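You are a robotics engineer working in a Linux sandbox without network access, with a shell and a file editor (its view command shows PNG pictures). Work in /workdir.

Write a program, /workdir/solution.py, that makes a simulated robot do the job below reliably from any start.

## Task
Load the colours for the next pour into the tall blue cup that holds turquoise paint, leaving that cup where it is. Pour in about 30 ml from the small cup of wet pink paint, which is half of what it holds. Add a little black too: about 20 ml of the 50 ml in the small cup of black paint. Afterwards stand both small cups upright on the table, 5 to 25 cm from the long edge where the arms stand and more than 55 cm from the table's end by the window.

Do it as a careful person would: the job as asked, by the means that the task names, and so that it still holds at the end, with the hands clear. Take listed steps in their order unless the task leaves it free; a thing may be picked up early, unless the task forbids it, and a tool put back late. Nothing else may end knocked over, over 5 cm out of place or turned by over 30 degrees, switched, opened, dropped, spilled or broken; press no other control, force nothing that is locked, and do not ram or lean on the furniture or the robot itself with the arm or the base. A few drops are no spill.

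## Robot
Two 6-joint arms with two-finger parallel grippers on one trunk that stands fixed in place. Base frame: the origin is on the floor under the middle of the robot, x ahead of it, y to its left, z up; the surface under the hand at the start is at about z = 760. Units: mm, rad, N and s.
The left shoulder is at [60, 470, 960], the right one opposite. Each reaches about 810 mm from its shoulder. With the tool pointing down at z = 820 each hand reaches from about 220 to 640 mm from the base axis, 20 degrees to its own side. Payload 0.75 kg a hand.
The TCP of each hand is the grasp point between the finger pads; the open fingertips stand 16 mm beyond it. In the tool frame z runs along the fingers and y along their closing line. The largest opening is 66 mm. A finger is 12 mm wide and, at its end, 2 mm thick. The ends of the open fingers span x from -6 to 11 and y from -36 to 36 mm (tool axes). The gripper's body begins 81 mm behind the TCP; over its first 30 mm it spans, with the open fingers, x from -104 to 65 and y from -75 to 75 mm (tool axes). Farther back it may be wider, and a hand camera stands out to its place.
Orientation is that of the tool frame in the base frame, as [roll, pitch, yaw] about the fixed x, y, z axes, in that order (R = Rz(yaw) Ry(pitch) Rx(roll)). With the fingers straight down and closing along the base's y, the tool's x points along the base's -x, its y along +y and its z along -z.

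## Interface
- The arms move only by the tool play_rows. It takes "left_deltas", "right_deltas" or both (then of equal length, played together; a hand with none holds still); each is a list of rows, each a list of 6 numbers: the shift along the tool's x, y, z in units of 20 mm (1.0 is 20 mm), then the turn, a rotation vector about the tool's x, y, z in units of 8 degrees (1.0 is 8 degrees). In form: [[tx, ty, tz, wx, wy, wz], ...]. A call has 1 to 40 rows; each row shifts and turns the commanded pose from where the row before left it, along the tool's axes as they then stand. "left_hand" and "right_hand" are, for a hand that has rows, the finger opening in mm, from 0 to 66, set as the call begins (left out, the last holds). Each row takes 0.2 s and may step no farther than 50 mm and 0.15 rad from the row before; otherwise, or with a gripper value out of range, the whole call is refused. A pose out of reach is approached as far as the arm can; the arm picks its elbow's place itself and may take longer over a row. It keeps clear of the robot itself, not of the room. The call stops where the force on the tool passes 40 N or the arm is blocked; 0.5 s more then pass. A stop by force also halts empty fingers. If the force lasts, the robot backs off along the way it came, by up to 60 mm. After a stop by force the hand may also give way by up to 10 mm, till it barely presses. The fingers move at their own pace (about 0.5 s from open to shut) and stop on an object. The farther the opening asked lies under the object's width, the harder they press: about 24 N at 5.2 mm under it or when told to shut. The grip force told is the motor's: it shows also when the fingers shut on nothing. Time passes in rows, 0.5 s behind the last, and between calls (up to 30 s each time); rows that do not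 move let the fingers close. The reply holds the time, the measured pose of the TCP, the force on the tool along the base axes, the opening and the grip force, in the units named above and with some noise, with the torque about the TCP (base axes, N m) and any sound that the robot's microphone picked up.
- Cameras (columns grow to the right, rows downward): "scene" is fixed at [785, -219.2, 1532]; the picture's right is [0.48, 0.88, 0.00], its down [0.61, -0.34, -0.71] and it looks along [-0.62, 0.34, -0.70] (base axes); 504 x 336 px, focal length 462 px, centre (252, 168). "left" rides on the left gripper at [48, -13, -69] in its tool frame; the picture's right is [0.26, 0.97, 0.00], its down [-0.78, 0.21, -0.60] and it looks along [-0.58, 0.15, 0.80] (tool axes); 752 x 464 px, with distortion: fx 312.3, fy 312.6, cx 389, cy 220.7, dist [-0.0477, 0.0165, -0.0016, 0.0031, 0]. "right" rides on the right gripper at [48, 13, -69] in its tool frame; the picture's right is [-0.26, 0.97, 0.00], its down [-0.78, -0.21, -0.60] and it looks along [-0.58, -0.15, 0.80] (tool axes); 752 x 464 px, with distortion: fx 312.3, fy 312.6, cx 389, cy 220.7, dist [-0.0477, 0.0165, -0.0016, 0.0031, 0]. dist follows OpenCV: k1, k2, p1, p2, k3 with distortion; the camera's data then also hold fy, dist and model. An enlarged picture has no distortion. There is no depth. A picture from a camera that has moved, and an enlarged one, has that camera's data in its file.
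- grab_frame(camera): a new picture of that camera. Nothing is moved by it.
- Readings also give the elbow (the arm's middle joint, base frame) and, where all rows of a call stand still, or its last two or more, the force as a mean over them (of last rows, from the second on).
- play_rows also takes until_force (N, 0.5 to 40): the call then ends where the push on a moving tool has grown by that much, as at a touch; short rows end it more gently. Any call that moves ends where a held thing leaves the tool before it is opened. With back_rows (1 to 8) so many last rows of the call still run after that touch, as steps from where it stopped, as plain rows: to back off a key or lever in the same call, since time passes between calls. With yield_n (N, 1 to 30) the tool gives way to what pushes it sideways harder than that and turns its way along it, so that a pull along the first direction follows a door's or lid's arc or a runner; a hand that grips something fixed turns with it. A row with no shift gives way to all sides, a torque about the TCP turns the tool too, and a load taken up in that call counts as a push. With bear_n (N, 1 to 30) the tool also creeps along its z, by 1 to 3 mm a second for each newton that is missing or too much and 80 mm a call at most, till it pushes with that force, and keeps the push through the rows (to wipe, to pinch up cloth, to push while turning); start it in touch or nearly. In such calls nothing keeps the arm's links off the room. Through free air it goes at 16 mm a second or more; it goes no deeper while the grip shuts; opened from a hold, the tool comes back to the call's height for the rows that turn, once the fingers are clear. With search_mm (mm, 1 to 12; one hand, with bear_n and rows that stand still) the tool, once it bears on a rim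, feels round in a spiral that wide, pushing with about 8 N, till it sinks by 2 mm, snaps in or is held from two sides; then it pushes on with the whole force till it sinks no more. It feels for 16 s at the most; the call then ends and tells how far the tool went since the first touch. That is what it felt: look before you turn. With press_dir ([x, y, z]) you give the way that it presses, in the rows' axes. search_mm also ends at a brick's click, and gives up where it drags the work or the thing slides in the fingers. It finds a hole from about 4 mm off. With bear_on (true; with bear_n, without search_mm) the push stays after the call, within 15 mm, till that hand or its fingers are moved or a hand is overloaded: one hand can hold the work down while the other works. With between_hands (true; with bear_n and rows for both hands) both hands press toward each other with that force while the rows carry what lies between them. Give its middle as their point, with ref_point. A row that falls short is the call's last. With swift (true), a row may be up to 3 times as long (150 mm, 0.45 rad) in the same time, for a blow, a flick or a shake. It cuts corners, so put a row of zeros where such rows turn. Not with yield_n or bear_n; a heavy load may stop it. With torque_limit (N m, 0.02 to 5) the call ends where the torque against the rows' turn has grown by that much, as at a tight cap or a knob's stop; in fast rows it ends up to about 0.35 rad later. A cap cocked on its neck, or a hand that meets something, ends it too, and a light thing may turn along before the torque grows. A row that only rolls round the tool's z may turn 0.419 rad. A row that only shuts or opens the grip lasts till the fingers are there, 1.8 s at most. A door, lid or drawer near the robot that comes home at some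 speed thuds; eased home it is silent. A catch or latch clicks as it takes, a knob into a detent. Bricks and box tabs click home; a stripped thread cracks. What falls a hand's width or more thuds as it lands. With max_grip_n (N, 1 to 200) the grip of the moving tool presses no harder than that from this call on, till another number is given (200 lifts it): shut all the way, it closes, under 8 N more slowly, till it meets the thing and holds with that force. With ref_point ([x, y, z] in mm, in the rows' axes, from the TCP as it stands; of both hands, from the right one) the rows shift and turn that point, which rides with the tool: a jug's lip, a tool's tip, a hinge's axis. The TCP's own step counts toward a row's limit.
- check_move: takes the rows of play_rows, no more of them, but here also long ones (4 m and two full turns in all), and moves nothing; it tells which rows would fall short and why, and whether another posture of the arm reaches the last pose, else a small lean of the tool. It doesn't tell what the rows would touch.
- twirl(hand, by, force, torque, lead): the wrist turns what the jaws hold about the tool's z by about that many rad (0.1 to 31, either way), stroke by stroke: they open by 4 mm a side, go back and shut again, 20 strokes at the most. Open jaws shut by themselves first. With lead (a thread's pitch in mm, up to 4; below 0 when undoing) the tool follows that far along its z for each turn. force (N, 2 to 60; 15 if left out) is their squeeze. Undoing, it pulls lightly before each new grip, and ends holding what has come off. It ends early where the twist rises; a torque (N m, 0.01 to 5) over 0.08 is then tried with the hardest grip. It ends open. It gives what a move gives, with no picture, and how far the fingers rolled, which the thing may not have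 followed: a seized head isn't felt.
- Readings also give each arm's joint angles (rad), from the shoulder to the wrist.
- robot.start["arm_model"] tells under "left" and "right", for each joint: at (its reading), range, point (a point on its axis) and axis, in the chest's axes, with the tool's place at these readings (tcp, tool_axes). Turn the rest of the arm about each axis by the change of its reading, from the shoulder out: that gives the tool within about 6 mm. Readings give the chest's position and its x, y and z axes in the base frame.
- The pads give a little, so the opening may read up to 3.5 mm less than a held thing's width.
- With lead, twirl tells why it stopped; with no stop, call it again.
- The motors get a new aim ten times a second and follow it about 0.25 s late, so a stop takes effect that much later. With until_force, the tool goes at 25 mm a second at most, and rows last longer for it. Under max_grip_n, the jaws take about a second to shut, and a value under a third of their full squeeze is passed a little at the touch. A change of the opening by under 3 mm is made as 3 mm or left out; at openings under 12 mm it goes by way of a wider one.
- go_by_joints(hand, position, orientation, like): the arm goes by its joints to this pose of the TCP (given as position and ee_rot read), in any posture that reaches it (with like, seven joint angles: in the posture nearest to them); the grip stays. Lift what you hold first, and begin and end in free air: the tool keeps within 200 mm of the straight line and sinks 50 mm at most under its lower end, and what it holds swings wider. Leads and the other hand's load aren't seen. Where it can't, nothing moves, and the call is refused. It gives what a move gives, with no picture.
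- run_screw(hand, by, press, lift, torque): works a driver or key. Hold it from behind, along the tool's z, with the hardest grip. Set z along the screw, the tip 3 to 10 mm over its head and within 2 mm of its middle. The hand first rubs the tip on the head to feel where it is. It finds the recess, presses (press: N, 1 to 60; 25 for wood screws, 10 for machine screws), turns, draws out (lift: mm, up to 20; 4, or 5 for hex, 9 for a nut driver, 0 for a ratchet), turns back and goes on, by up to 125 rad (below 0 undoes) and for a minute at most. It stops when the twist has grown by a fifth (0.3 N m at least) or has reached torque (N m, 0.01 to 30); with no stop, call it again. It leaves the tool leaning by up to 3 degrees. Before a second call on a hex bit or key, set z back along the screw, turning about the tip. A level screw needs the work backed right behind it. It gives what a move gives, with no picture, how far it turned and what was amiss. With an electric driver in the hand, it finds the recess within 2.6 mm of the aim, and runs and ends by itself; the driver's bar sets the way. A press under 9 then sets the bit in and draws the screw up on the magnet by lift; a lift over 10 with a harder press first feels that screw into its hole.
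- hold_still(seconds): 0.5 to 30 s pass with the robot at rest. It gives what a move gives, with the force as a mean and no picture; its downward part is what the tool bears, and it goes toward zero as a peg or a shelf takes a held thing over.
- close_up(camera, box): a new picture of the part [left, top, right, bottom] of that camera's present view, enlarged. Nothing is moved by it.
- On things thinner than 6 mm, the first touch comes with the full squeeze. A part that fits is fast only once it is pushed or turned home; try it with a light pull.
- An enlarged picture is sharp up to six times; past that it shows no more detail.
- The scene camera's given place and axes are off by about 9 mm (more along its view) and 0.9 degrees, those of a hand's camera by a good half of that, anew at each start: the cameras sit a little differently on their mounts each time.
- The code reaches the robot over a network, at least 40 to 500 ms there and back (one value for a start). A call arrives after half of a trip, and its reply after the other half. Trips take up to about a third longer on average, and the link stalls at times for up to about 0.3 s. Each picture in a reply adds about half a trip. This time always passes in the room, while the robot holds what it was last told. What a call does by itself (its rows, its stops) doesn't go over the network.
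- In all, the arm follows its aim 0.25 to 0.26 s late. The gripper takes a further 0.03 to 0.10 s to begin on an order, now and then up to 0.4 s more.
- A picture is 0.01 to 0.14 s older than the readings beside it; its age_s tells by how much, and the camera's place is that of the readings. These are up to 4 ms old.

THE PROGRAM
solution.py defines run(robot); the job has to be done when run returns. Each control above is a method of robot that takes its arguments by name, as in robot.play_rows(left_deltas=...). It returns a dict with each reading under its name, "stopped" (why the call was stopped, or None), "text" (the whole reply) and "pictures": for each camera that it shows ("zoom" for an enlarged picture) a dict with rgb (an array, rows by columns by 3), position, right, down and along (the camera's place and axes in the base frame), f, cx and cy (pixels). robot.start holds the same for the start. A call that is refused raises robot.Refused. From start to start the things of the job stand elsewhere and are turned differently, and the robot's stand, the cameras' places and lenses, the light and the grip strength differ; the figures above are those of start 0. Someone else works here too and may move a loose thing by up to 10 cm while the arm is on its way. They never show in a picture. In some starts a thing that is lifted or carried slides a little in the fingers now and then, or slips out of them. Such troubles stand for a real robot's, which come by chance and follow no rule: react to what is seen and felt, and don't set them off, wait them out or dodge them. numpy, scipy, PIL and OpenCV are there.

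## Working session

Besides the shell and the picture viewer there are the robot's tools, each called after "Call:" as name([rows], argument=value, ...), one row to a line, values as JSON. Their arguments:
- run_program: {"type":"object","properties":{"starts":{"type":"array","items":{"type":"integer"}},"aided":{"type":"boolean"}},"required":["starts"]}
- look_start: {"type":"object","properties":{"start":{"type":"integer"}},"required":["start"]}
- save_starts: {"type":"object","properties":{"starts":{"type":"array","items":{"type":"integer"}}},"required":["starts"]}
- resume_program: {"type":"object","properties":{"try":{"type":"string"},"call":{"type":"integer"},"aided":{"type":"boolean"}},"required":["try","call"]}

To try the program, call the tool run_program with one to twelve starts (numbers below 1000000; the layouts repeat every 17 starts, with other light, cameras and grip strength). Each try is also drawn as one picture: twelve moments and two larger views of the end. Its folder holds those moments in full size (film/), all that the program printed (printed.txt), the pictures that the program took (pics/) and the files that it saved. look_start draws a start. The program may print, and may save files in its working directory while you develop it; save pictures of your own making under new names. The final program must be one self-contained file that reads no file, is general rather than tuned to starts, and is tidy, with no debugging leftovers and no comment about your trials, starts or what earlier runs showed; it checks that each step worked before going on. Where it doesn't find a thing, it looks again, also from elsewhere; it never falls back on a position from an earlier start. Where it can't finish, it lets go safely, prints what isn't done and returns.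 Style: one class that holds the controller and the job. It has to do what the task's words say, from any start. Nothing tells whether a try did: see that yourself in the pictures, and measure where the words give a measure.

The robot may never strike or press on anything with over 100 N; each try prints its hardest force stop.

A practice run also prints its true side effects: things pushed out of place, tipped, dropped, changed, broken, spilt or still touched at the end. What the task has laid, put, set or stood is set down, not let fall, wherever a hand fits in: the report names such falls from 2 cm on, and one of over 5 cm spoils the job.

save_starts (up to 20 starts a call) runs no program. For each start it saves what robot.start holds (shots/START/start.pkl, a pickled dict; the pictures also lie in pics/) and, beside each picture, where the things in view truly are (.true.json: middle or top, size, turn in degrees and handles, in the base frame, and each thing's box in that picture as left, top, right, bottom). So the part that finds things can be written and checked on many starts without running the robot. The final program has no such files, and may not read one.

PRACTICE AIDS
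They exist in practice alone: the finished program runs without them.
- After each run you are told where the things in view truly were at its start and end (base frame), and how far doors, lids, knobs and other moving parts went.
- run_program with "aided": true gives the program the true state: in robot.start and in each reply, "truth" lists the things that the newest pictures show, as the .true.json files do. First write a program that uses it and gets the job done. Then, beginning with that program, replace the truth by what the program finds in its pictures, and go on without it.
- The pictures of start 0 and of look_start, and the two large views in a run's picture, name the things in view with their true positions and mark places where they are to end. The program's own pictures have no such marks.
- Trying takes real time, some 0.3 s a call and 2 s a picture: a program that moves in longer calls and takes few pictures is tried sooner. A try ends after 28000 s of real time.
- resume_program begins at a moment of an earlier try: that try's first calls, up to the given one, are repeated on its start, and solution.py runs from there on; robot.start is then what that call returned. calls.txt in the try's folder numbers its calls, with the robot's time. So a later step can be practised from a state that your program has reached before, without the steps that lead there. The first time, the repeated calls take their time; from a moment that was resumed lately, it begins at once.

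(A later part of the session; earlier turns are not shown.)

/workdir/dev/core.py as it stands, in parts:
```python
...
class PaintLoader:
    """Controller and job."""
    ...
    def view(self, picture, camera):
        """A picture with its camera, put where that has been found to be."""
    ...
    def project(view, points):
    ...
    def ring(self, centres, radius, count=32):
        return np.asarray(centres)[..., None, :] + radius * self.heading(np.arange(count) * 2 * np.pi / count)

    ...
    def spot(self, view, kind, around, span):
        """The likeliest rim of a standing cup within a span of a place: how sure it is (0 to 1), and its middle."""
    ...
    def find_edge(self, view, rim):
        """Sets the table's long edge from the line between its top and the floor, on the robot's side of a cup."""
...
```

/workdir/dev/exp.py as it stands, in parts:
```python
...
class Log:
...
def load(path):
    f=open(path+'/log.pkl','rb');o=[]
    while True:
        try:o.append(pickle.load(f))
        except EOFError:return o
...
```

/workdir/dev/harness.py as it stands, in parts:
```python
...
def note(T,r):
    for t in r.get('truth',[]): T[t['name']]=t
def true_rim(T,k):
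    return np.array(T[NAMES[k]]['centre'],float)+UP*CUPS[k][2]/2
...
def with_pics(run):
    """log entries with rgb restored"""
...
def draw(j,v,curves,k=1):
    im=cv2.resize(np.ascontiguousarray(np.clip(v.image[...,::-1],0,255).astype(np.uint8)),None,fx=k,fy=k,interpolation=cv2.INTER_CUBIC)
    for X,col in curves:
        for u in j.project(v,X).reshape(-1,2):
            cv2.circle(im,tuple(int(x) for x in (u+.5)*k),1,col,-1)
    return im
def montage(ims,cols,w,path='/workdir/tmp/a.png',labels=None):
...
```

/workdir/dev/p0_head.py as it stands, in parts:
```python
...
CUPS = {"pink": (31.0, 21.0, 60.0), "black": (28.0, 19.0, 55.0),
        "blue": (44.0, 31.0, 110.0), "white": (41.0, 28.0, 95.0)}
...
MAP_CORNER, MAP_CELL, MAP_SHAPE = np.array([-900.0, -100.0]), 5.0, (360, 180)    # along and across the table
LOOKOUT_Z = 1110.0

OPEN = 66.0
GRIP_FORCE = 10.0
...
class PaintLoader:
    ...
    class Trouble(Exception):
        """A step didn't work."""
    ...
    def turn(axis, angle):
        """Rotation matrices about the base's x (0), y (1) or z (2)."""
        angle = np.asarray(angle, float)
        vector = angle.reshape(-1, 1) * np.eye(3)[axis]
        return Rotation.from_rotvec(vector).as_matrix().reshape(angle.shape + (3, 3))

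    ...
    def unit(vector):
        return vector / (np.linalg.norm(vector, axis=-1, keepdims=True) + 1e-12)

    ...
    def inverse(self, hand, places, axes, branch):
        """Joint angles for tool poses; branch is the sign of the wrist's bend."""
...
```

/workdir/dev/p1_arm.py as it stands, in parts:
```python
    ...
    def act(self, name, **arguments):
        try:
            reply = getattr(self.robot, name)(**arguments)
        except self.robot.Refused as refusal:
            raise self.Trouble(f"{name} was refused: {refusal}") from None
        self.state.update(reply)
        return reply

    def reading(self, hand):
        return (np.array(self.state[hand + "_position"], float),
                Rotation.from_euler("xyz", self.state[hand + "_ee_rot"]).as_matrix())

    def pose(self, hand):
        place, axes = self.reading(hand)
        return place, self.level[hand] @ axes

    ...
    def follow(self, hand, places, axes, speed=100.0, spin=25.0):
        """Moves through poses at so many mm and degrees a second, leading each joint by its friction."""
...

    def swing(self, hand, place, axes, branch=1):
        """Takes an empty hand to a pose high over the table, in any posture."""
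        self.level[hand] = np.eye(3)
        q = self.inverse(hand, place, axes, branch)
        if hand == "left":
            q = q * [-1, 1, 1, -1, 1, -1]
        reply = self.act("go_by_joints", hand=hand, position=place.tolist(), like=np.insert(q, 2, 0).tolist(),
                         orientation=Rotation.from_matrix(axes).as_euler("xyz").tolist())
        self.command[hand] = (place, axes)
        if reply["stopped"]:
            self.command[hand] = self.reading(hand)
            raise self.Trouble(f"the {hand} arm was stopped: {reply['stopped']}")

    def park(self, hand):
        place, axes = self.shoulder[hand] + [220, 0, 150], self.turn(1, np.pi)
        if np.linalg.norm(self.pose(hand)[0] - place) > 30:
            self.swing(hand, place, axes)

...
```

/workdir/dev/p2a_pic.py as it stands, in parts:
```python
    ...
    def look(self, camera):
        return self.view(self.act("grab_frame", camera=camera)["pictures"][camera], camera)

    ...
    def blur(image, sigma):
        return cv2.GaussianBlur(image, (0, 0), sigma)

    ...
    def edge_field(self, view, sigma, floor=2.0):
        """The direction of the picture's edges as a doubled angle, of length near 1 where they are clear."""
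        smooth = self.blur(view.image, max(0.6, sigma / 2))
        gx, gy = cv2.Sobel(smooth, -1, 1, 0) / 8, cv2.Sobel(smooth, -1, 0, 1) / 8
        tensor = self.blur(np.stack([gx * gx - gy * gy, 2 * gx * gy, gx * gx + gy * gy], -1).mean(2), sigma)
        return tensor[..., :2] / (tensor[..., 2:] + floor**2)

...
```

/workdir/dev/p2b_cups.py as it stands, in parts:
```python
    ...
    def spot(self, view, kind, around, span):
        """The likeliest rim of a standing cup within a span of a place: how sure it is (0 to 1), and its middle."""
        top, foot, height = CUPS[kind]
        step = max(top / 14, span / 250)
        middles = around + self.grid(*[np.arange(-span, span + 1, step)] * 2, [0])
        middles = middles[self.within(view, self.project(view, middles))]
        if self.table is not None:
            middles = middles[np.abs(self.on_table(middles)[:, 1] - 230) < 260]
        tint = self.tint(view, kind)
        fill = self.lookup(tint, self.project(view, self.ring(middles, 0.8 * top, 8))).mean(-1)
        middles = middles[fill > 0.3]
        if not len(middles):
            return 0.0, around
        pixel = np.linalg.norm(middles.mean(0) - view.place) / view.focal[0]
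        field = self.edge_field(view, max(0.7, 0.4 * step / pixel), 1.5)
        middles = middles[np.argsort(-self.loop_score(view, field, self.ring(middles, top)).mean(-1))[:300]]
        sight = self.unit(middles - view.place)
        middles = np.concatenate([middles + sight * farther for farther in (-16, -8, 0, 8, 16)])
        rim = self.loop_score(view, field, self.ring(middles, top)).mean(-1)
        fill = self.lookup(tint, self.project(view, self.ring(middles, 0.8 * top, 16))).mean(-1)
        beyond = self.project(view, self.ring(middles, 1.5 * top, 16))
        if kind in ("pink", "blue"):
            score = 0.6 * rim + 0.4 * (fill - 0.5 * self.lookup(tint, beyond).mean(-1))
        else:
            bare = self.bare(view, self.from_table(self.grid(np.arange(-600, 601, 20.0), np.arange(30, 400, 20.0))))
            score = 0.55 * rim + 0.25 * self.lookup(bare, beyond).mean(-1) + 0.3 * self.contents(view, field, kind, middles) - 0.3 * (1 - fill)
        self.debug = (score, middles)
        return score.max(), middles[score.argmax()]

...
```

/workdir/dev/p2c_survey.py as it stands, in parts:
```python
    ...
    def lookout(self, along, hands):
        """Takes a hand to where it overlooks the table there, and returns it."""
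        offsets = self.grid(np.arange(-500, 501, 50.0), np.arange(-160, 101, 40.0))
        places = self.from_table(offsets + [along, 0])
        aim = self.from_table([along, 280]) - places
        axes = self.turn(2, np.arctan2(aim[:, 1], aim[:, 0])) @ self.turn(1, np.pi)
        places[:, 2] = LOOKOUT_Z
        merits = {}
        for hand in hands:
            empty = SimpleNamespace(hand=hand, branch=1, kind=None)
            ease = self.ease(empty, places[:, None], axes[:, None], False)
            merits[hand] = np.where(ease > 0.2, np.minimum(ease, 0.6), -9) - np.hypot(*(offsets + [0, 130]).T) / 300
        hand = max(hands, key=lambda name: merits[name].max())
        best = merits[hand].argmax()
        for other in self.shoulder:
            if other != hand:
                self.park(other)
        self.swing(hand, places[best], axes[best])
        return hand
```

```bash
cd /workdir; cat > tmp/t7.py <<'E'
import sys,time;sys.path.insert(0,'dev')
from harness import *
np.set_printoptions(precision=0,suppress=True,linewidth=200);ims=[]
for i in (1,3,4,6,13,16):
    s=pickle.load(open(f'shots/{i}/start.pkl','rb'));j=PaintLoader(SimpleNamespace(start=s));T={}
    for c in ['scene','left','right']: note(T,{'truth':json.load(open(f'shots/{i}/pics/000_{c}.true.json'))['things']})
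    v=j.view(s['pictures']['scene'],'scene')
    j.find_edge(v,j.spot(v,'blue',np.array([450,0,870.]),750)[1]);j.spot(v,'black',np.array([450,0,815.]),750);S,M=j.debug
    far=np.linalg.norm(j.project(v,M)-j.project(v,true_rim(T,'black')),axis=1)>22;m=M[far][S[far].argmax()]
    w=j.spot(v,'white',np.array([450,0,855.]),750);print(i,S[far].max(),m,w)
    im=draw(j,v,[(j.ring(m,28,16),(0,0,255))],4);u=(j.project(v,m)*4).astype(int);im=cv2.copyMakeBorder(im,200,200,200,200,0);ims.append(im[u[1]:u[1]+400,u[0]:u[0]+400])
montage(ims,6,300)
E
python tmp/t7.py
```

```text
1 0.6987843852369446 [ 606. -638.  807.] (np.float64(0.6397398503052601), array([634., -89., 843.]))
3 0.7824825414007739 [631.  41. 829.] (np.float64(0.7823052714017689), array([641.,  37., 841.]))
4 0.9462992966111898 [596. 113. 830.] (np.float64(0.939473878939356), array([589., 125., 848.]))
6 0.9223668192846024 [ 690. -111.  823.] (np.float64(0.9379134929024018), array([ 693., -102.,  848.]))
13 0.7770495328300697 [612. -22. 828.] (np.float64(0.7823914985466948), array([615., -27., 842.]))
16 0.9717063823862702 [636.  45. 815.] (np.float64(0.8364852185541976), array([630.,  44., 840.]))
```

View /workdir/tmp/a.png

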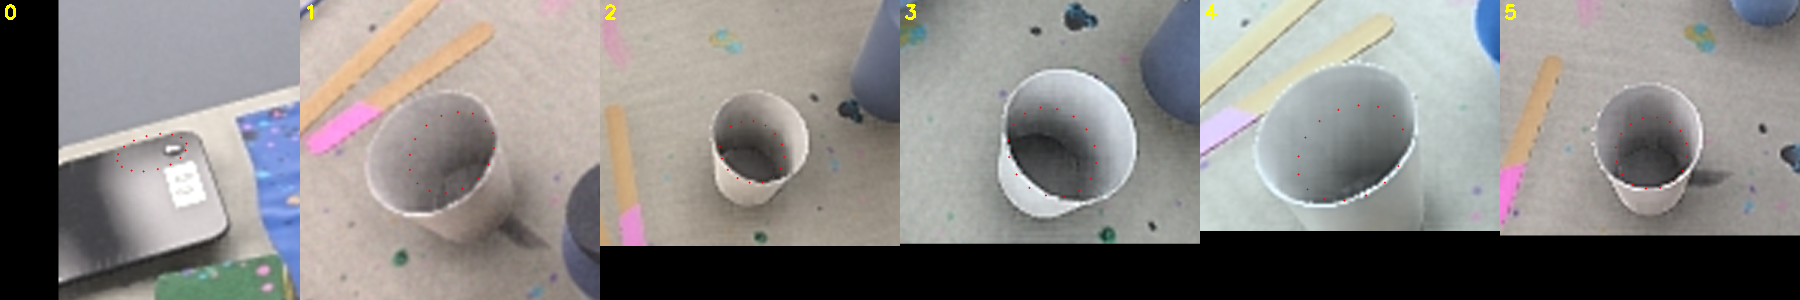

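```bash
cd /workdir; python - <<'E'
p=open('dev/p2a_pic.py').read()
p=p.replace('''        smooth = self.blur(view.image, max(0.6, sigma / 2))
        gx, gy = cv2.Sobel(smooth, -1, 1, 0) / 8, cv2.Sobel(smooth, -1, 0, 1) / 8
        tensor = self.blur(np.stack([gx * gx - gy * gy, 2 * gx * gy, gx * gx + gy * gy], -1).mean(2), sigma)
        return tensor[..., :2] / (tensor[..., 2:] + floor**2)''','''        smooth = self.blur(view.image, max(0.6, sigma / 2))
        gx, gy = cv2.Sobel(smooth, -1, 1, 0) / 8, cv2.Sobel(smooth, -1, 0, 1) / 8
        tensor = self.blur(np.stack([gx * gx - gy * gy, 2 * gx * gy, gx * gx + gy * gy], -1).mean(2), sigma)
        return tensor[..., :2] / (tensor[..., 2:] + floor**2)''')
open('dev/p2a_pic.py','w').write(p)
p=open('dev/p2b_cups.py').read()
p=p.replace('''        tint = self.tint(view, kind)
        fill''','''        for other in set(self.rims) - {kind}:
            sight, rim = self.unit(middles - view.place), self.rims[other]
            middles = middles[np.linalg.norm(np.cross(sight, rim - view.place), axis=1) > 0.8 * CUPS[other][0]]
        tint = self.tint(view, kind)
        fill''')
open('dev/p2b_cups.py','w').write(p)
p=open('dev/p2c_survey.py').read()
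p=p.replace('''        self.swing(hand, places[best], axes[best])
        return hand
''','''        self.swing(hand, places[best], axes[best])
        return hand

    def pan(self, hand, angles):
        """Pictures with the downward hand turned by these angles, as the fingers hide much of each."""
        place, axes = self.pose(hand)
        views = []
        for angle in angles:
            if angle:
                self.follow(hand, place, self.turn(2, angle) @ axes, spin=40.0)
            views.append(self.look(hand))
        return views
''')
open('dev/p2c_survey.py','w').write(p)
E
sed -i 's/offsets + \[0, 130\]/offsets + [0, 80]/' dev/p2c_survey.py
python - <<'E'
a=open('/workdir/dev/p1_arm.py').read()
old=a[a.index('    def swing('):a.index('    def park(')]
new='''    def swing(self, hand, place, axes, branch=1, detour=True):
        """Takes an empty hand to a pose high over the table, in any posture."""
        self.level[hand] = np.eye(3)
        q = self.inverse(hand, place, axes, branch) * ([-1, 1, 1, -1, 1, -1] if hand == "left" else 1)
        try:
            reply = self.act("go_by_joints", hand=hand, position=place.tolist(), like=np.insert(q, 2, 0).tolist(),
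                             orientation=Rotation.from_matrix(axes).as_euler("xyz").tolist())
        except self.Trouble:
            if not detour:
                raise
            angles = [self.inverse(hand, *pose, 1)[0] for pose in (self.reading(hand), (place, axes))]
            midway = self.turn(2, np.mean(angles))
            self.swing(hand, self.shoulder[hand] + midway @ PARKED, midway @ self.turn(1, np.pi), detour=False)
            return self.swing(hand, place, axes, branch, detour=False)
        self.command[hand] = self.reading(hand) if reply["stopped"] else (place, axes)
        if reply["stopped"]:
            raise self.Trouble(f"the {hand} arm was stopped: {reply['stopped']}")

'''
a=a.replace(old,new).replace("self.shoulder[hand] + [220, 0, 150]","self.shoulder[hand] + PARKED")
open('/workdir/dev/p1_arm.py','w').write(a)
h=open('/workdir/dev/p0_head.py').read()
h=h.replace('LOOKOUT_Z = 1110.0\n','LOOKOUT_Z = 1110.0\nPARKED = np.array([220.0, 0.0, 150.0])    # from the shoulder\n')
open('/workdir/dev/p0_head.py','w').write(h)
E
sh dev/build.sh
cat > solution.py <<'E'
import sys;sys.path.insert(0,'/workdir/dev')
from harness import *
def run(robot):
    j=PaintLoader(Log(robot))
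    v=j.view(robot.start['pictures']['scene'],'scene')
    b=j.spot(v,'blue',np.array([450,0,870.]),750)[1];j.find_edge(v,b)
    h=j.lookout(0,['left','right'])
    j.pan(h,[0,.6,-.6])
    h=j.lookout(-750,['right'])
    j.pan(h,[0,.9])
E
```

```text
(no output)
```

Call:
run_program(starts=[2,4,5,6,9,10,11,12,13,14,15,16], aided=true)

```text
start 2: the program crashed; ended at 10 s after 10 calls; force stops 0; side effects: none; picture: runs/009_start2/film.png
truly, at the start (base frame, mm): used cup with dried pink paint middle [643.0, -363.0, 790.0], turned -55.0 degrees; blue rinsing cup middle [484.0, -600.0, 815.0], turned -153.0 degrees; table front edge top [781.0, -286.0, 760.0], turned -135.0 degrees; small paint cup middle [373.0, -559.0, 788.0], turned 155.0 degrees
truly, at the end (base frame, mm): used cup with dried pink paint middle [643.0, -363.0, 790.0], turned -55.0 degrees; blue rinsing cup middle [484.0, -600.0, 815.0], turned -153.0 degrees; table front edge top [781.0, -286.0, 760.0], turned -135.0 degrees; small paint cup middle [373.0, -559.0, 788.0], turned 155.0 degrees
Traceback (most recent call last):
  File "solution.py", line 9, in run
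    h=j.lookout(-750,['right'])
  File "/workdir/dev/core.py", line 463, in lookout
    self.swing(hand, places[best], axes[best])
    ~~~~~~~~~~^^^^^^^^^^^^^^^^^^^^^^^^^^^^^^^^
  File "/workdir/dev/core.py", line 231, in swing
    return self.swing(hand, place, axes, branch, detour=False)
           ~~~~~~~~~~^^^^^^^^^^^^^^^^^^^^^^^^^^^^^^^^^^^^^^^^^
  File "/workdir/dev/core.py", line 223, in swing
    reply = self.act("go_by_joints", hand=hand, position=place.tolist(), like=np.insert(q, 2, 0).tolist(),
  File "/workdir/dev/core.py", line 147, in act
    raise self.Trouble(f"{name} was refused: {refusal}") from None
core.PaintLoader.Trouble: go_by_joints was refused: it found no way there; nothing moved

start 4: the program ran to its end; ended at 18 s after 12 calls; force stops 0; side effects: none; picture: runs/009_start4/film.png
truly, at the start (base frame, mm): used cup with dried pink paint middle [381.0, 348.0, 790.0], turned 18.0 degrees; blue rinsing cup middle [353.0, 210.0, 815.0], turned -86.0 degrees; table front edge top [355.0, 550.0, 760.0], turned -90.0 degrees; small paint cup middle [308.0, -79.0, 788.0], turned -151.0 degrees; microfibre cloth middle [351.0, -381.0, 762.0], its own corners [[195.0, -212.0, 740.0], [196.0, -535.0, 737.0], [506.0, -543.0, 763.0], [508.0, -220.0, 765.0]], 100% lying open; kitchen scale tare button middle [564.0, -495.0, 779.0], slid to -0.0 (shut 0.0, open 2.0); black paint bottle nozzle cap middle [551.0, 250.0, 978.0], turned -105.0 degrees; kitchen scale middle [650.0, -440.0, 769.0], turned -90.0 degrees; sponge middle [564.0, -268.0, 776.0]; black paint bottle middle [551.0, 250.0, 864.0], turned -105.0 degrees
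truly, at the end (base frame, mm): used cup with dried pink paint middle [381.0, 348.0, 790.0], turned 18.0 degrees; blue rinsing cup middle [353.0, 210.0, 815.0], turned -86.0 degrees; table front edge top [355.0, 550.0, 760.0], turned -90.0 degrees; small paint cup middle [308.0, -79.0, 788.0], turned -151.0 degrees; black paint bottle nozzle cap middle [551.0, 250.0, 978.0], turned -105.0 degrees; microfibre cloth middle [351.0, -381.0, 762.0], its own corners [[195.0, -212.0, 740.0], [196.0, -535.0, 737.0], [506.0, -543.0, 763.0], [508.0, -220.0, 765.0]], 100% lying open; black paint bottle middle [551.0, 250.0, 864.0], turned -105.0 degrees
truly, parts that move: kitchen scale tare button slides from 0 (shut) to 2 (open) mm: -0 at the start, -0 to -0 on the way, -0 at the end

start 5: the program ran to its end; ended at 19 s after 12 calls; force stops 0; side effects: none; picture: runs/009_start5/film.png
truly, at the start (base frame, mm): used cup with dried pink paint middle [418.0, 341.0, 790.0], turned 66.0 degrees; blue rinsing cup middle [514.0, 98.0, 815.0], turned 29.0 degrees; table front edge top [405.0, 500.0, 760.0], turned -90.0 degrees; small paint cup middle [331.0, 18.0, 788.0], turned -178.0 degrees; black paint bottle nozzle cap middle [643.0, 200.0, 978.0], turned -105.0 degrees; black paint bottle middle [643.0, 200.0, 864.0], turned -105.0 degrees
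truly, at the end (base frame, mm): used cup with dried pink paint middle [418.0, 341.0, 790.0], turned 66.0 degrees; blue rinsing cup middle [514.0, 98.0, 815.0], turned 29.0 degrees; table front edge top [405.0, 500.0, 760.0], turned -90.0 degrees; small paint cup middle [331.0, 18.0, 788.0], turned -178.0 degrees; microfibre cloth middle [401.0, -431.0, 762.0], its own corners [[245.0, -262.0, 740.0], [246.0, -585.0, 737.0], [556.0, -593.0, 763.0], [558.0, -270.0, 765.0]], 100% lying open

start 6: the program ran to its end; ended at 16 s after 11 calls; force stops 0; side effects: none; picture: runs/009_start6/film.png
truly, at the start (base frame, mm): used cup with dried pink paint middle [473.0, 148.0, 790.0], turned -67.0 degrees; blue rinsing cup middle [532.0, -52.0, 815.0], turned -164.0 degrees; table front edge top [455.0, 350.0, 760.0], turned -90.0 degrees; small paint cup middle [500.0, -189.0, 788.0], turned -162.0 degrees
truly, at the end (base frame, mm): used cup with dried pink paint middle [473.0, 148.0, 790.0], turned -67.0 degrees; blue rinsing cup middle [532.0, -52.0, 815.0], turned -164.0 degrees; table front edge top [455.0, 350.0, 760.0], turned -90.0 degrees; small paint cup middle [500.0, -189.0, 788.0], turned -162.0 degrees

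start 9: the program ran to its end; ended at 16 s after 12 calls; force stops 0; side effects: none; picture: runs/009_start9/film.png
truly, at the start (base frame, mm): used cup with dried pink paint middle [528.0, 178.0, 790.0], turned -95.0 degrees; blue rinsing cup middle [487.0, 65.0, 815.0], turned 150.0 degrees; table front edge top [405.0, 400.0, 760.0], turned -90.0 degrees; small paint cup middle [325.0, -79.0, 788.0], turned 6.0 degrees; black paint bottle nozzle cap middle [648.0, 100.0, 978.0], turned -105.0 degrees
truly, at the end (base frame, mm): used cup with dried pink paint middle [528.0, 178.0, 790.0], turned -95.0 degrees; blue rinsing cup middle [487.0, 65.0, 815.0], turned 150.0 degrees; table front edge top [405.0, 400.0, 760.0], turned -90.0 degrees; small paint cup middle [325.0, -79.0, 788.0], turned 6.0 degrees; microfibre cloth middle [401.0, -531.0, 762.0], its own corners [[245.0, -362.0, 740.0], [245.0, -685.0, 737.0], [556.0, -693.0, 763.0], [558.0, -370.0, 765.0]], 100% lying open

start 10: the program ran to its end; ended at 22 s after 12 calls; force stops 0; side effects: none; picture: runs/009_start10/film.png
truly, at the start (base frame, mm): used cup with dried pink paint middle [427.0, 215.0, 790.0], turned -156.0 degrees; blue rinsing cup middle [420.0, 60.0, 815.0], turned 134.0 degrees; table front edge top [405.0, 500.0, 760.0], turned -90.0 degrees; small paint cup middle [346.0, -97.0, 788.0], turned -3.0 degrees; black paint bottle nozzle cap middle [650.0, 200.0, 978.0], turned -105.0 degrees; black paint bottle middle [650.0, 200.0, 864.0], turned -105.0 degrees
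truly, at the end (base frame, mm): used cup with dried pink paint middle [427.0, 215.0, 790.0], turned -156.0 degrees; blue rinsing cup middle [420.0, 60.0, 815.0], turned 134.0 degrees; table front edge top [405.0, 500.0, 760.0], turned -90.0 degrees; small paint cup middle [346.0, -97.0, 788.0], turned -3.0 degrees

start 11: the program ran to its end; ended at 15 s after 12 calls; force stops 0; side effects: none; picture: runs/009_start11/film.png
truly, at the start (base frame, mm): used cup with dried pink paint middle [453.0, 290.0, 790.0], turned 85.0 degrees; blue rinsing cup middle [340.0, 165.0, 815.0], turned 66.0 degrees; table front edge top [355.0, 550.0, 760.0], turned -90.0 degrees; small paint cup middle [307.0, -33.0, 788.0], turned -123.0 degrees; black paint bottle nozzle cap middle [581.0, 250.0, 978.0], turned -105.0 degrees; black paint bottle middle [581.0, 250.0, 864.0], turned -105.0 degrees; white mixing cup middle [600.0, 90.0, 808.0], turned -90.0 degrees; wooden stir stick middle [580.0, -20.0, 761.0], turned -8.0 degrees; wooden stir stick middle [590.0, -60.0, 761.0], turned 5.0 degrees
truly, at the end (base frame, mm): used cup with dried pink paint middle [453.0, 290.0, 790.0], turned 85.0 degrees; blue rinsing cup middle [340.0, 165.0, 815.0], turned 66.0 degrees; table front edge top [355.0, 550.0, 760.0], turned -90.0 degrees; small paint cup middle [307.0, -33.0, 788.0], turned -123.0 degrees; black paint bottle nozzle cap middle [581.0, 250.0, 978.0], turned -105.0 degrees; black paint bottle middle [581.0, 250.0, 864.0], turned -105.0 degrees
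truly, parts that move: kitchen scale tare button slides from 0 (shut) to 2 (open) mm: -0 at the start, -0 to -0 on the way, -0 at the end

start 12: the program ran to its end; ended at 15 s after 12 calls; force stops 0; side effects: none; picture: runs/009_start12/film.png
truly, at the start (base frame, mm): used cup with dried pink paint middle [399.0, 149.0, 790.0], turned 48.0 degrees; blue rinsing cup middle [422.0, 10.0, 815.0], turned 134.0 degrees; table front edge top [455.0, 400.0, 760.0], turned -90.0 degrees; small paint cup middle [359.0, -113.0, 788.0], turned -151.0 degrees; black paint bottle nozzle cap middle [655.0, 100.0, 978.0], turned -105.0 degrees; black paint bottle middle [655.0, 100.0, 864.0], turned -105.0 degrees
truly, at the end (base frame, mm): used cup with dried pink paint middle [399.0, 149.0, 790.0], turned 48.0 degrees; blue rinsing cup middle [422.0, 10.0, 815.0], turned 134.0 degrees; table front edge top [455.0, 400.0, 760.0], turned -90.0 degrees; small paint cup middle [359.0, -113.0, 788.0], turned -151.0 degrees; microfibre cloth middle [451.0, -531.0, 762.0], its own corners [[295.0, -362.0, 740.0], [295.0, -685.0, 737.0], [606.0, -693.0, 763.0], [608.0, -370.0, 765.0]], 100% lying open

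start 13: the program ran to its end; ended at 17 s after 12 calls; force stops 0; side effects: none; picture: runs/009_start13/film.png
truly, at the start (base frame, mm): used cup with dried pink paint middle [439.0, 157.0, 790.0], turned -42.0 degrees; blue rinsing cup middle [481.0, 31.0, 815.0], turned -19.0 degrees; table front edge top [355.0, 450.0, 760.0], turned -90.0 degrees; small paint cup middle [403.0, -89.0, 788.0], turned 140.0 degrees; black paint bottle nozzle cap middle [693.0, 150.0, 978.0], turned -105.0 degrees; white mixing cup middle [600.0, -10.0, 808.0], turned -90.0 degrees; wooden stir stick middle [580.0, -120.0, 761.0], turned -8.0 degrees
truly, at the end (base frame, mm): used cup with dried pink paint middle [439.0, 157.0, 790.0], turned -42.0 degrees; blue rinsing cup middle [481.0, 31.0, 815.0], turned -19.0 degrees; table front edge top [355.0, 450.0, 760.0], turned -90.0 degrees; small paint cup middle [403.0, -89.0, 788.0], turned 140.0 degrees

start 14: the program ran to its end; ended at 15 s after 11 calls; force stops 0; side effects: none; picture: runs/009_start14/film.png
truly, at the start (base frame, mm): used cup with dried pink paint middle [361.0, 80.0, 790.0], turned -134.0 degrees; blue rinsing cup middle [517.0, -45.0, 815.0], turned 155.0 degrees; small paint cup middle [461.0, -201.0, 788.0], turned 112.0 degrees
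truly, at the end (base frame, mm): used cup with dried pink paint middle [361.0, 80.0, 790.0], turned -134.0 degrees; blue rinsing cup middle [517.0, -45.0, 815.0], turned 155.0 degrees; small paint cup middle [461.0, -201.0, 788.0], turned 112.0 degrees

start 15: the program ran to its end; ended at 18 s after 12 calls; force stops 0; side effects: none; picture: runs/009_start15/film.png
truly, at the start (base frame, mm): used cup with dried pink paint middle [326.0, 87.0, 790.0], turned -77.0 degrees; blue rinsing cup middle [438.0, 94.0, 815.0], turned -177.0 degrees; table front edge top [355.0, 350.0, 760.0], turned -90.0 degrees; small paint cup middle [410.0, -159.0, 788.0], turned -49.0 degrees; black paint bottle nozzle cap middle [650.0, 111.0, 978.0], turned -105.0 degrees; white mixing cup middle [600.0, -110.0, 808.0], turned -90.0 degrees
truly, at the end (base frame, mm): used cup with dried pink paint middle [326.0, 87.0, 790.0], turned -77.0 degrees; blue rinsing cup middle [438.0, 94.0, 815.0], turned -177.0 degrees; table front edge top [355.0, 350.0, 760.0], turned -90.0 degrees; small paint cup middle [410.0, -159.0, 788.0], turned -49.0 degrees; microfibre cloth middle [351.0, -581.0, 762.0], its own corners [[195.0, -412.0, 740.0], [196.0, -735.0, 737.0], [506.0, -743.0, 763.0], [508.0, -420.0, 765.0]], 100% lying open

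start 16: the program ran to its end; ended at 15 s after 12 calls; force stops 0; side effects: none; picture: runs/009_start16/film.png
truly, at the start (base frame, mm): used cup with dried pink paint middle [416.0, 448.0, 790.0], turned -46.0 degrees; blue rinsing cup middle [472.0, 117.0, 815.0], turned -103.0 degrees; table front edge top [405.0, 500.0, 760.0], turned -90.0 degrees; small paint cup middle [340.0, -74.0, 788.0], turned 70.0 degrees; microfibre cloth middle [401.0, -431.0, 762.0], its own corners [[245.0, -262.0, 740.0], [246.0, -585.0, 737.0], [556.0, -593.0, 763.0], [558.0, -270.0, 765.0]], 100% lying open; kitchen scale tare button middle [614.0, -545.0, 779.0], slid to -0.0 (shut 0.0, open 2.0); sponge middle [614.0, -318.0, 776.0]; kitchen scale middle [700.0, -490.0, 769.0], turned -90.0 degrees
truly, at the end (base frame, mm): used cup with dried pink paint middle [416.0, 448.0, 790.0], turned -46.0 degrees; blue rinsing cup middle [472.0, 117.0, 815.0], turned -103.0 degrees; table front edge top [405.0, 500.0, 760.0], turned -90.0 degrees; small paint cup middle [340.0, -74.0, 788.0], turned 70.0 degrees
truly, parts that move: kitchen scale tare button slides from 0 (shut) to 2 (open) mm: -0 at the start, -0 to -0 on the way, -0 at the end
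```

```bash
cd /workdir; cat > tmp/t8.py <<'E'
import sys,time;sys.path.insert(0,'dev')
from harness import *
np.set_printoptions(precision=2,suppress=True,linewidth=200)
L=with_pics('/workdir/runs/009_start2')
for n,name,kw,d in L[1:]: print(n,name,{k:np.array(v) if k!='hand' and 'deltas' not in k else '' for k,v in kw.items()},d['right_joint angles'])
s=L[0][3];j=PaintLoader(SimpleNamespace(start=s));v=j.view(s['pictures']['scene'],'scene');b=j.spot(v,'blue',np.array([450,0,870.]),750)[1];j.find_edge(v,b)
j.park=lambda h:0
j.swing=lambda h,p,a:print(h,p,j.inverse(h,p,a,1))
j.lookout(-750,['right']);print(j.limits)
ims=[];lab=[]
for i in (2,4,9,11,13,15,16):
    L=with_pics(f'/workdir/runs/009_start{i}');P=[p for n,nm,kw,d in L[1:] for c,p in d.get('pictures',{}).items() if c!='scene']
    P=P+[P[0]]*(5-len(P))
    for p in P: ims.append(p['rgb'][...,::-1].copy());lab.append(i)
montage(ims,5,380,labels=lab)
E
python tmp/t8.py
```

```text
1 go_by_joints {'hand': '', 'position': array([ 279.8,  470. , 1110. ]), 'like': array([-0.  , -0.44,  0.  ,  1.84, -0.  ,  1.75, -0.  ]), 'orientation': array([3.14, 0.  , 3.14])} [0.314, -0.433, 0.0, 1.854, -0.002, 1.73, 0.312]
2 go_by_joints {'hand': '', 'position': array([ 303.38, -466.12, 1110.  ]), 'like': array([ 0.02, -0.37,  0.  ,  1.78, -0.  ,  1.73,  0.78]), 'orientation': array([3.14, 0.  , 2.37])} [0.023, -0.374, 0.0, 1.794, 0.0, 1.73, 0.78]Traceback (most recent call last):
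  File "/workdir/tmp/t8.py", line 5, in <module>
    for n,name,kw,d in L[1:]: print(n,name,{k:np.array(v) if k!='hand' and 'deltas' not in k else '' for k,v in kw.items()},d['right_joint angles'])
                                                                                                                            ~^^^^^^^^^^^^^^^^^^^^^^
KeyError: 'right_joint angles'
```

View /workdir/tmp/a.png

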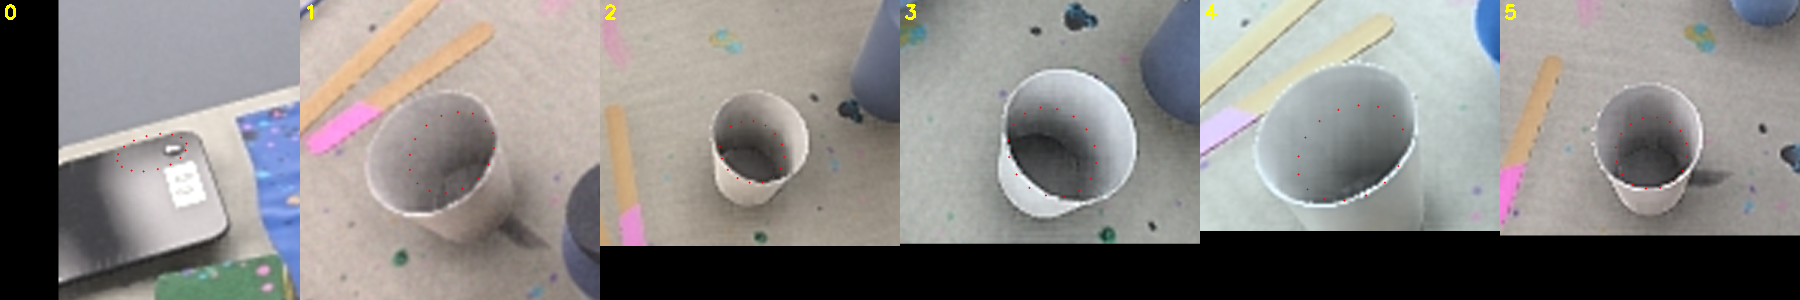

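```bash
cd /workdir; sed -i "s/d\['right_joint angles'\])/d.get('right_joint angles'),list(d) if n==3 else '')/" tmp/t8.py; python tmp/t8.py
```

```text
1 go_by_joints {'hand': '', 'position': array([ 279.8,  470. , 1110. ]), 'like': array([-0.  , -0.44,  0.  ,  1.84, -0.  ,  1.75, -0.  ]), 'orientation': array([3.14, 0.  , 3.14])} [0.314, -0.433, 0.0, 1.854, -0.002, 1.73, 0.312] 
2 go_by_joints {'hand': '', 'position': array([ 303.38, -466.12, 1110.  ]), 'like': array([ 0.02, -0.37,  0.  ,  1.78, -0.  ,  1.73,  0.78]), 'orientation': array([3.14, 0.  , 2.37])} [0.023, -0.374, 0.0, 1.794, 0.0, 1.73, 0.78] 
3 grab_frame {'camera': array('right', dtype='<U5')} None ['stopped', 'text', 'taken', 'truth', 'pictures']
4 play_rows {'right_deltas': ''} [0.024, -0.372, 0.0, 1.791, -0.009, 1.731, 0.18] 
5 grab_frame {'camera': array('right', dtype='<U5')} None 
6 play_rows {'right_deltas': ''} [0.019, -0.372, 0.0, 1.791, 0.007, 1.733, 1.377] 
7 grab_frame {'camera': array('right', dtype='<U5')} None 
9 go_by_joints {'hand': '', 'position': array([ 176.96, -656.21, 1110.  ]), 'like': array([-1.01, -0.44,  0.  ,  1.84,  0.  ,  1.75, -0.  ]), 'orientation': array([3.14, 0.  , 2.13])} [-1.002, -0.424, 0.0, 1.834, -0.002, 1.747, 0.003] 
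right [-142.19 -869.93 1110.  ] [-2.04  0.36  0.9   0.    1.88 -0.91]
[[-3.05 -1.82  0.03 -3.05 -1.83 -3.05]
 [ 3.05  1.22  3.11  3.05  2.2   3.05]]
```

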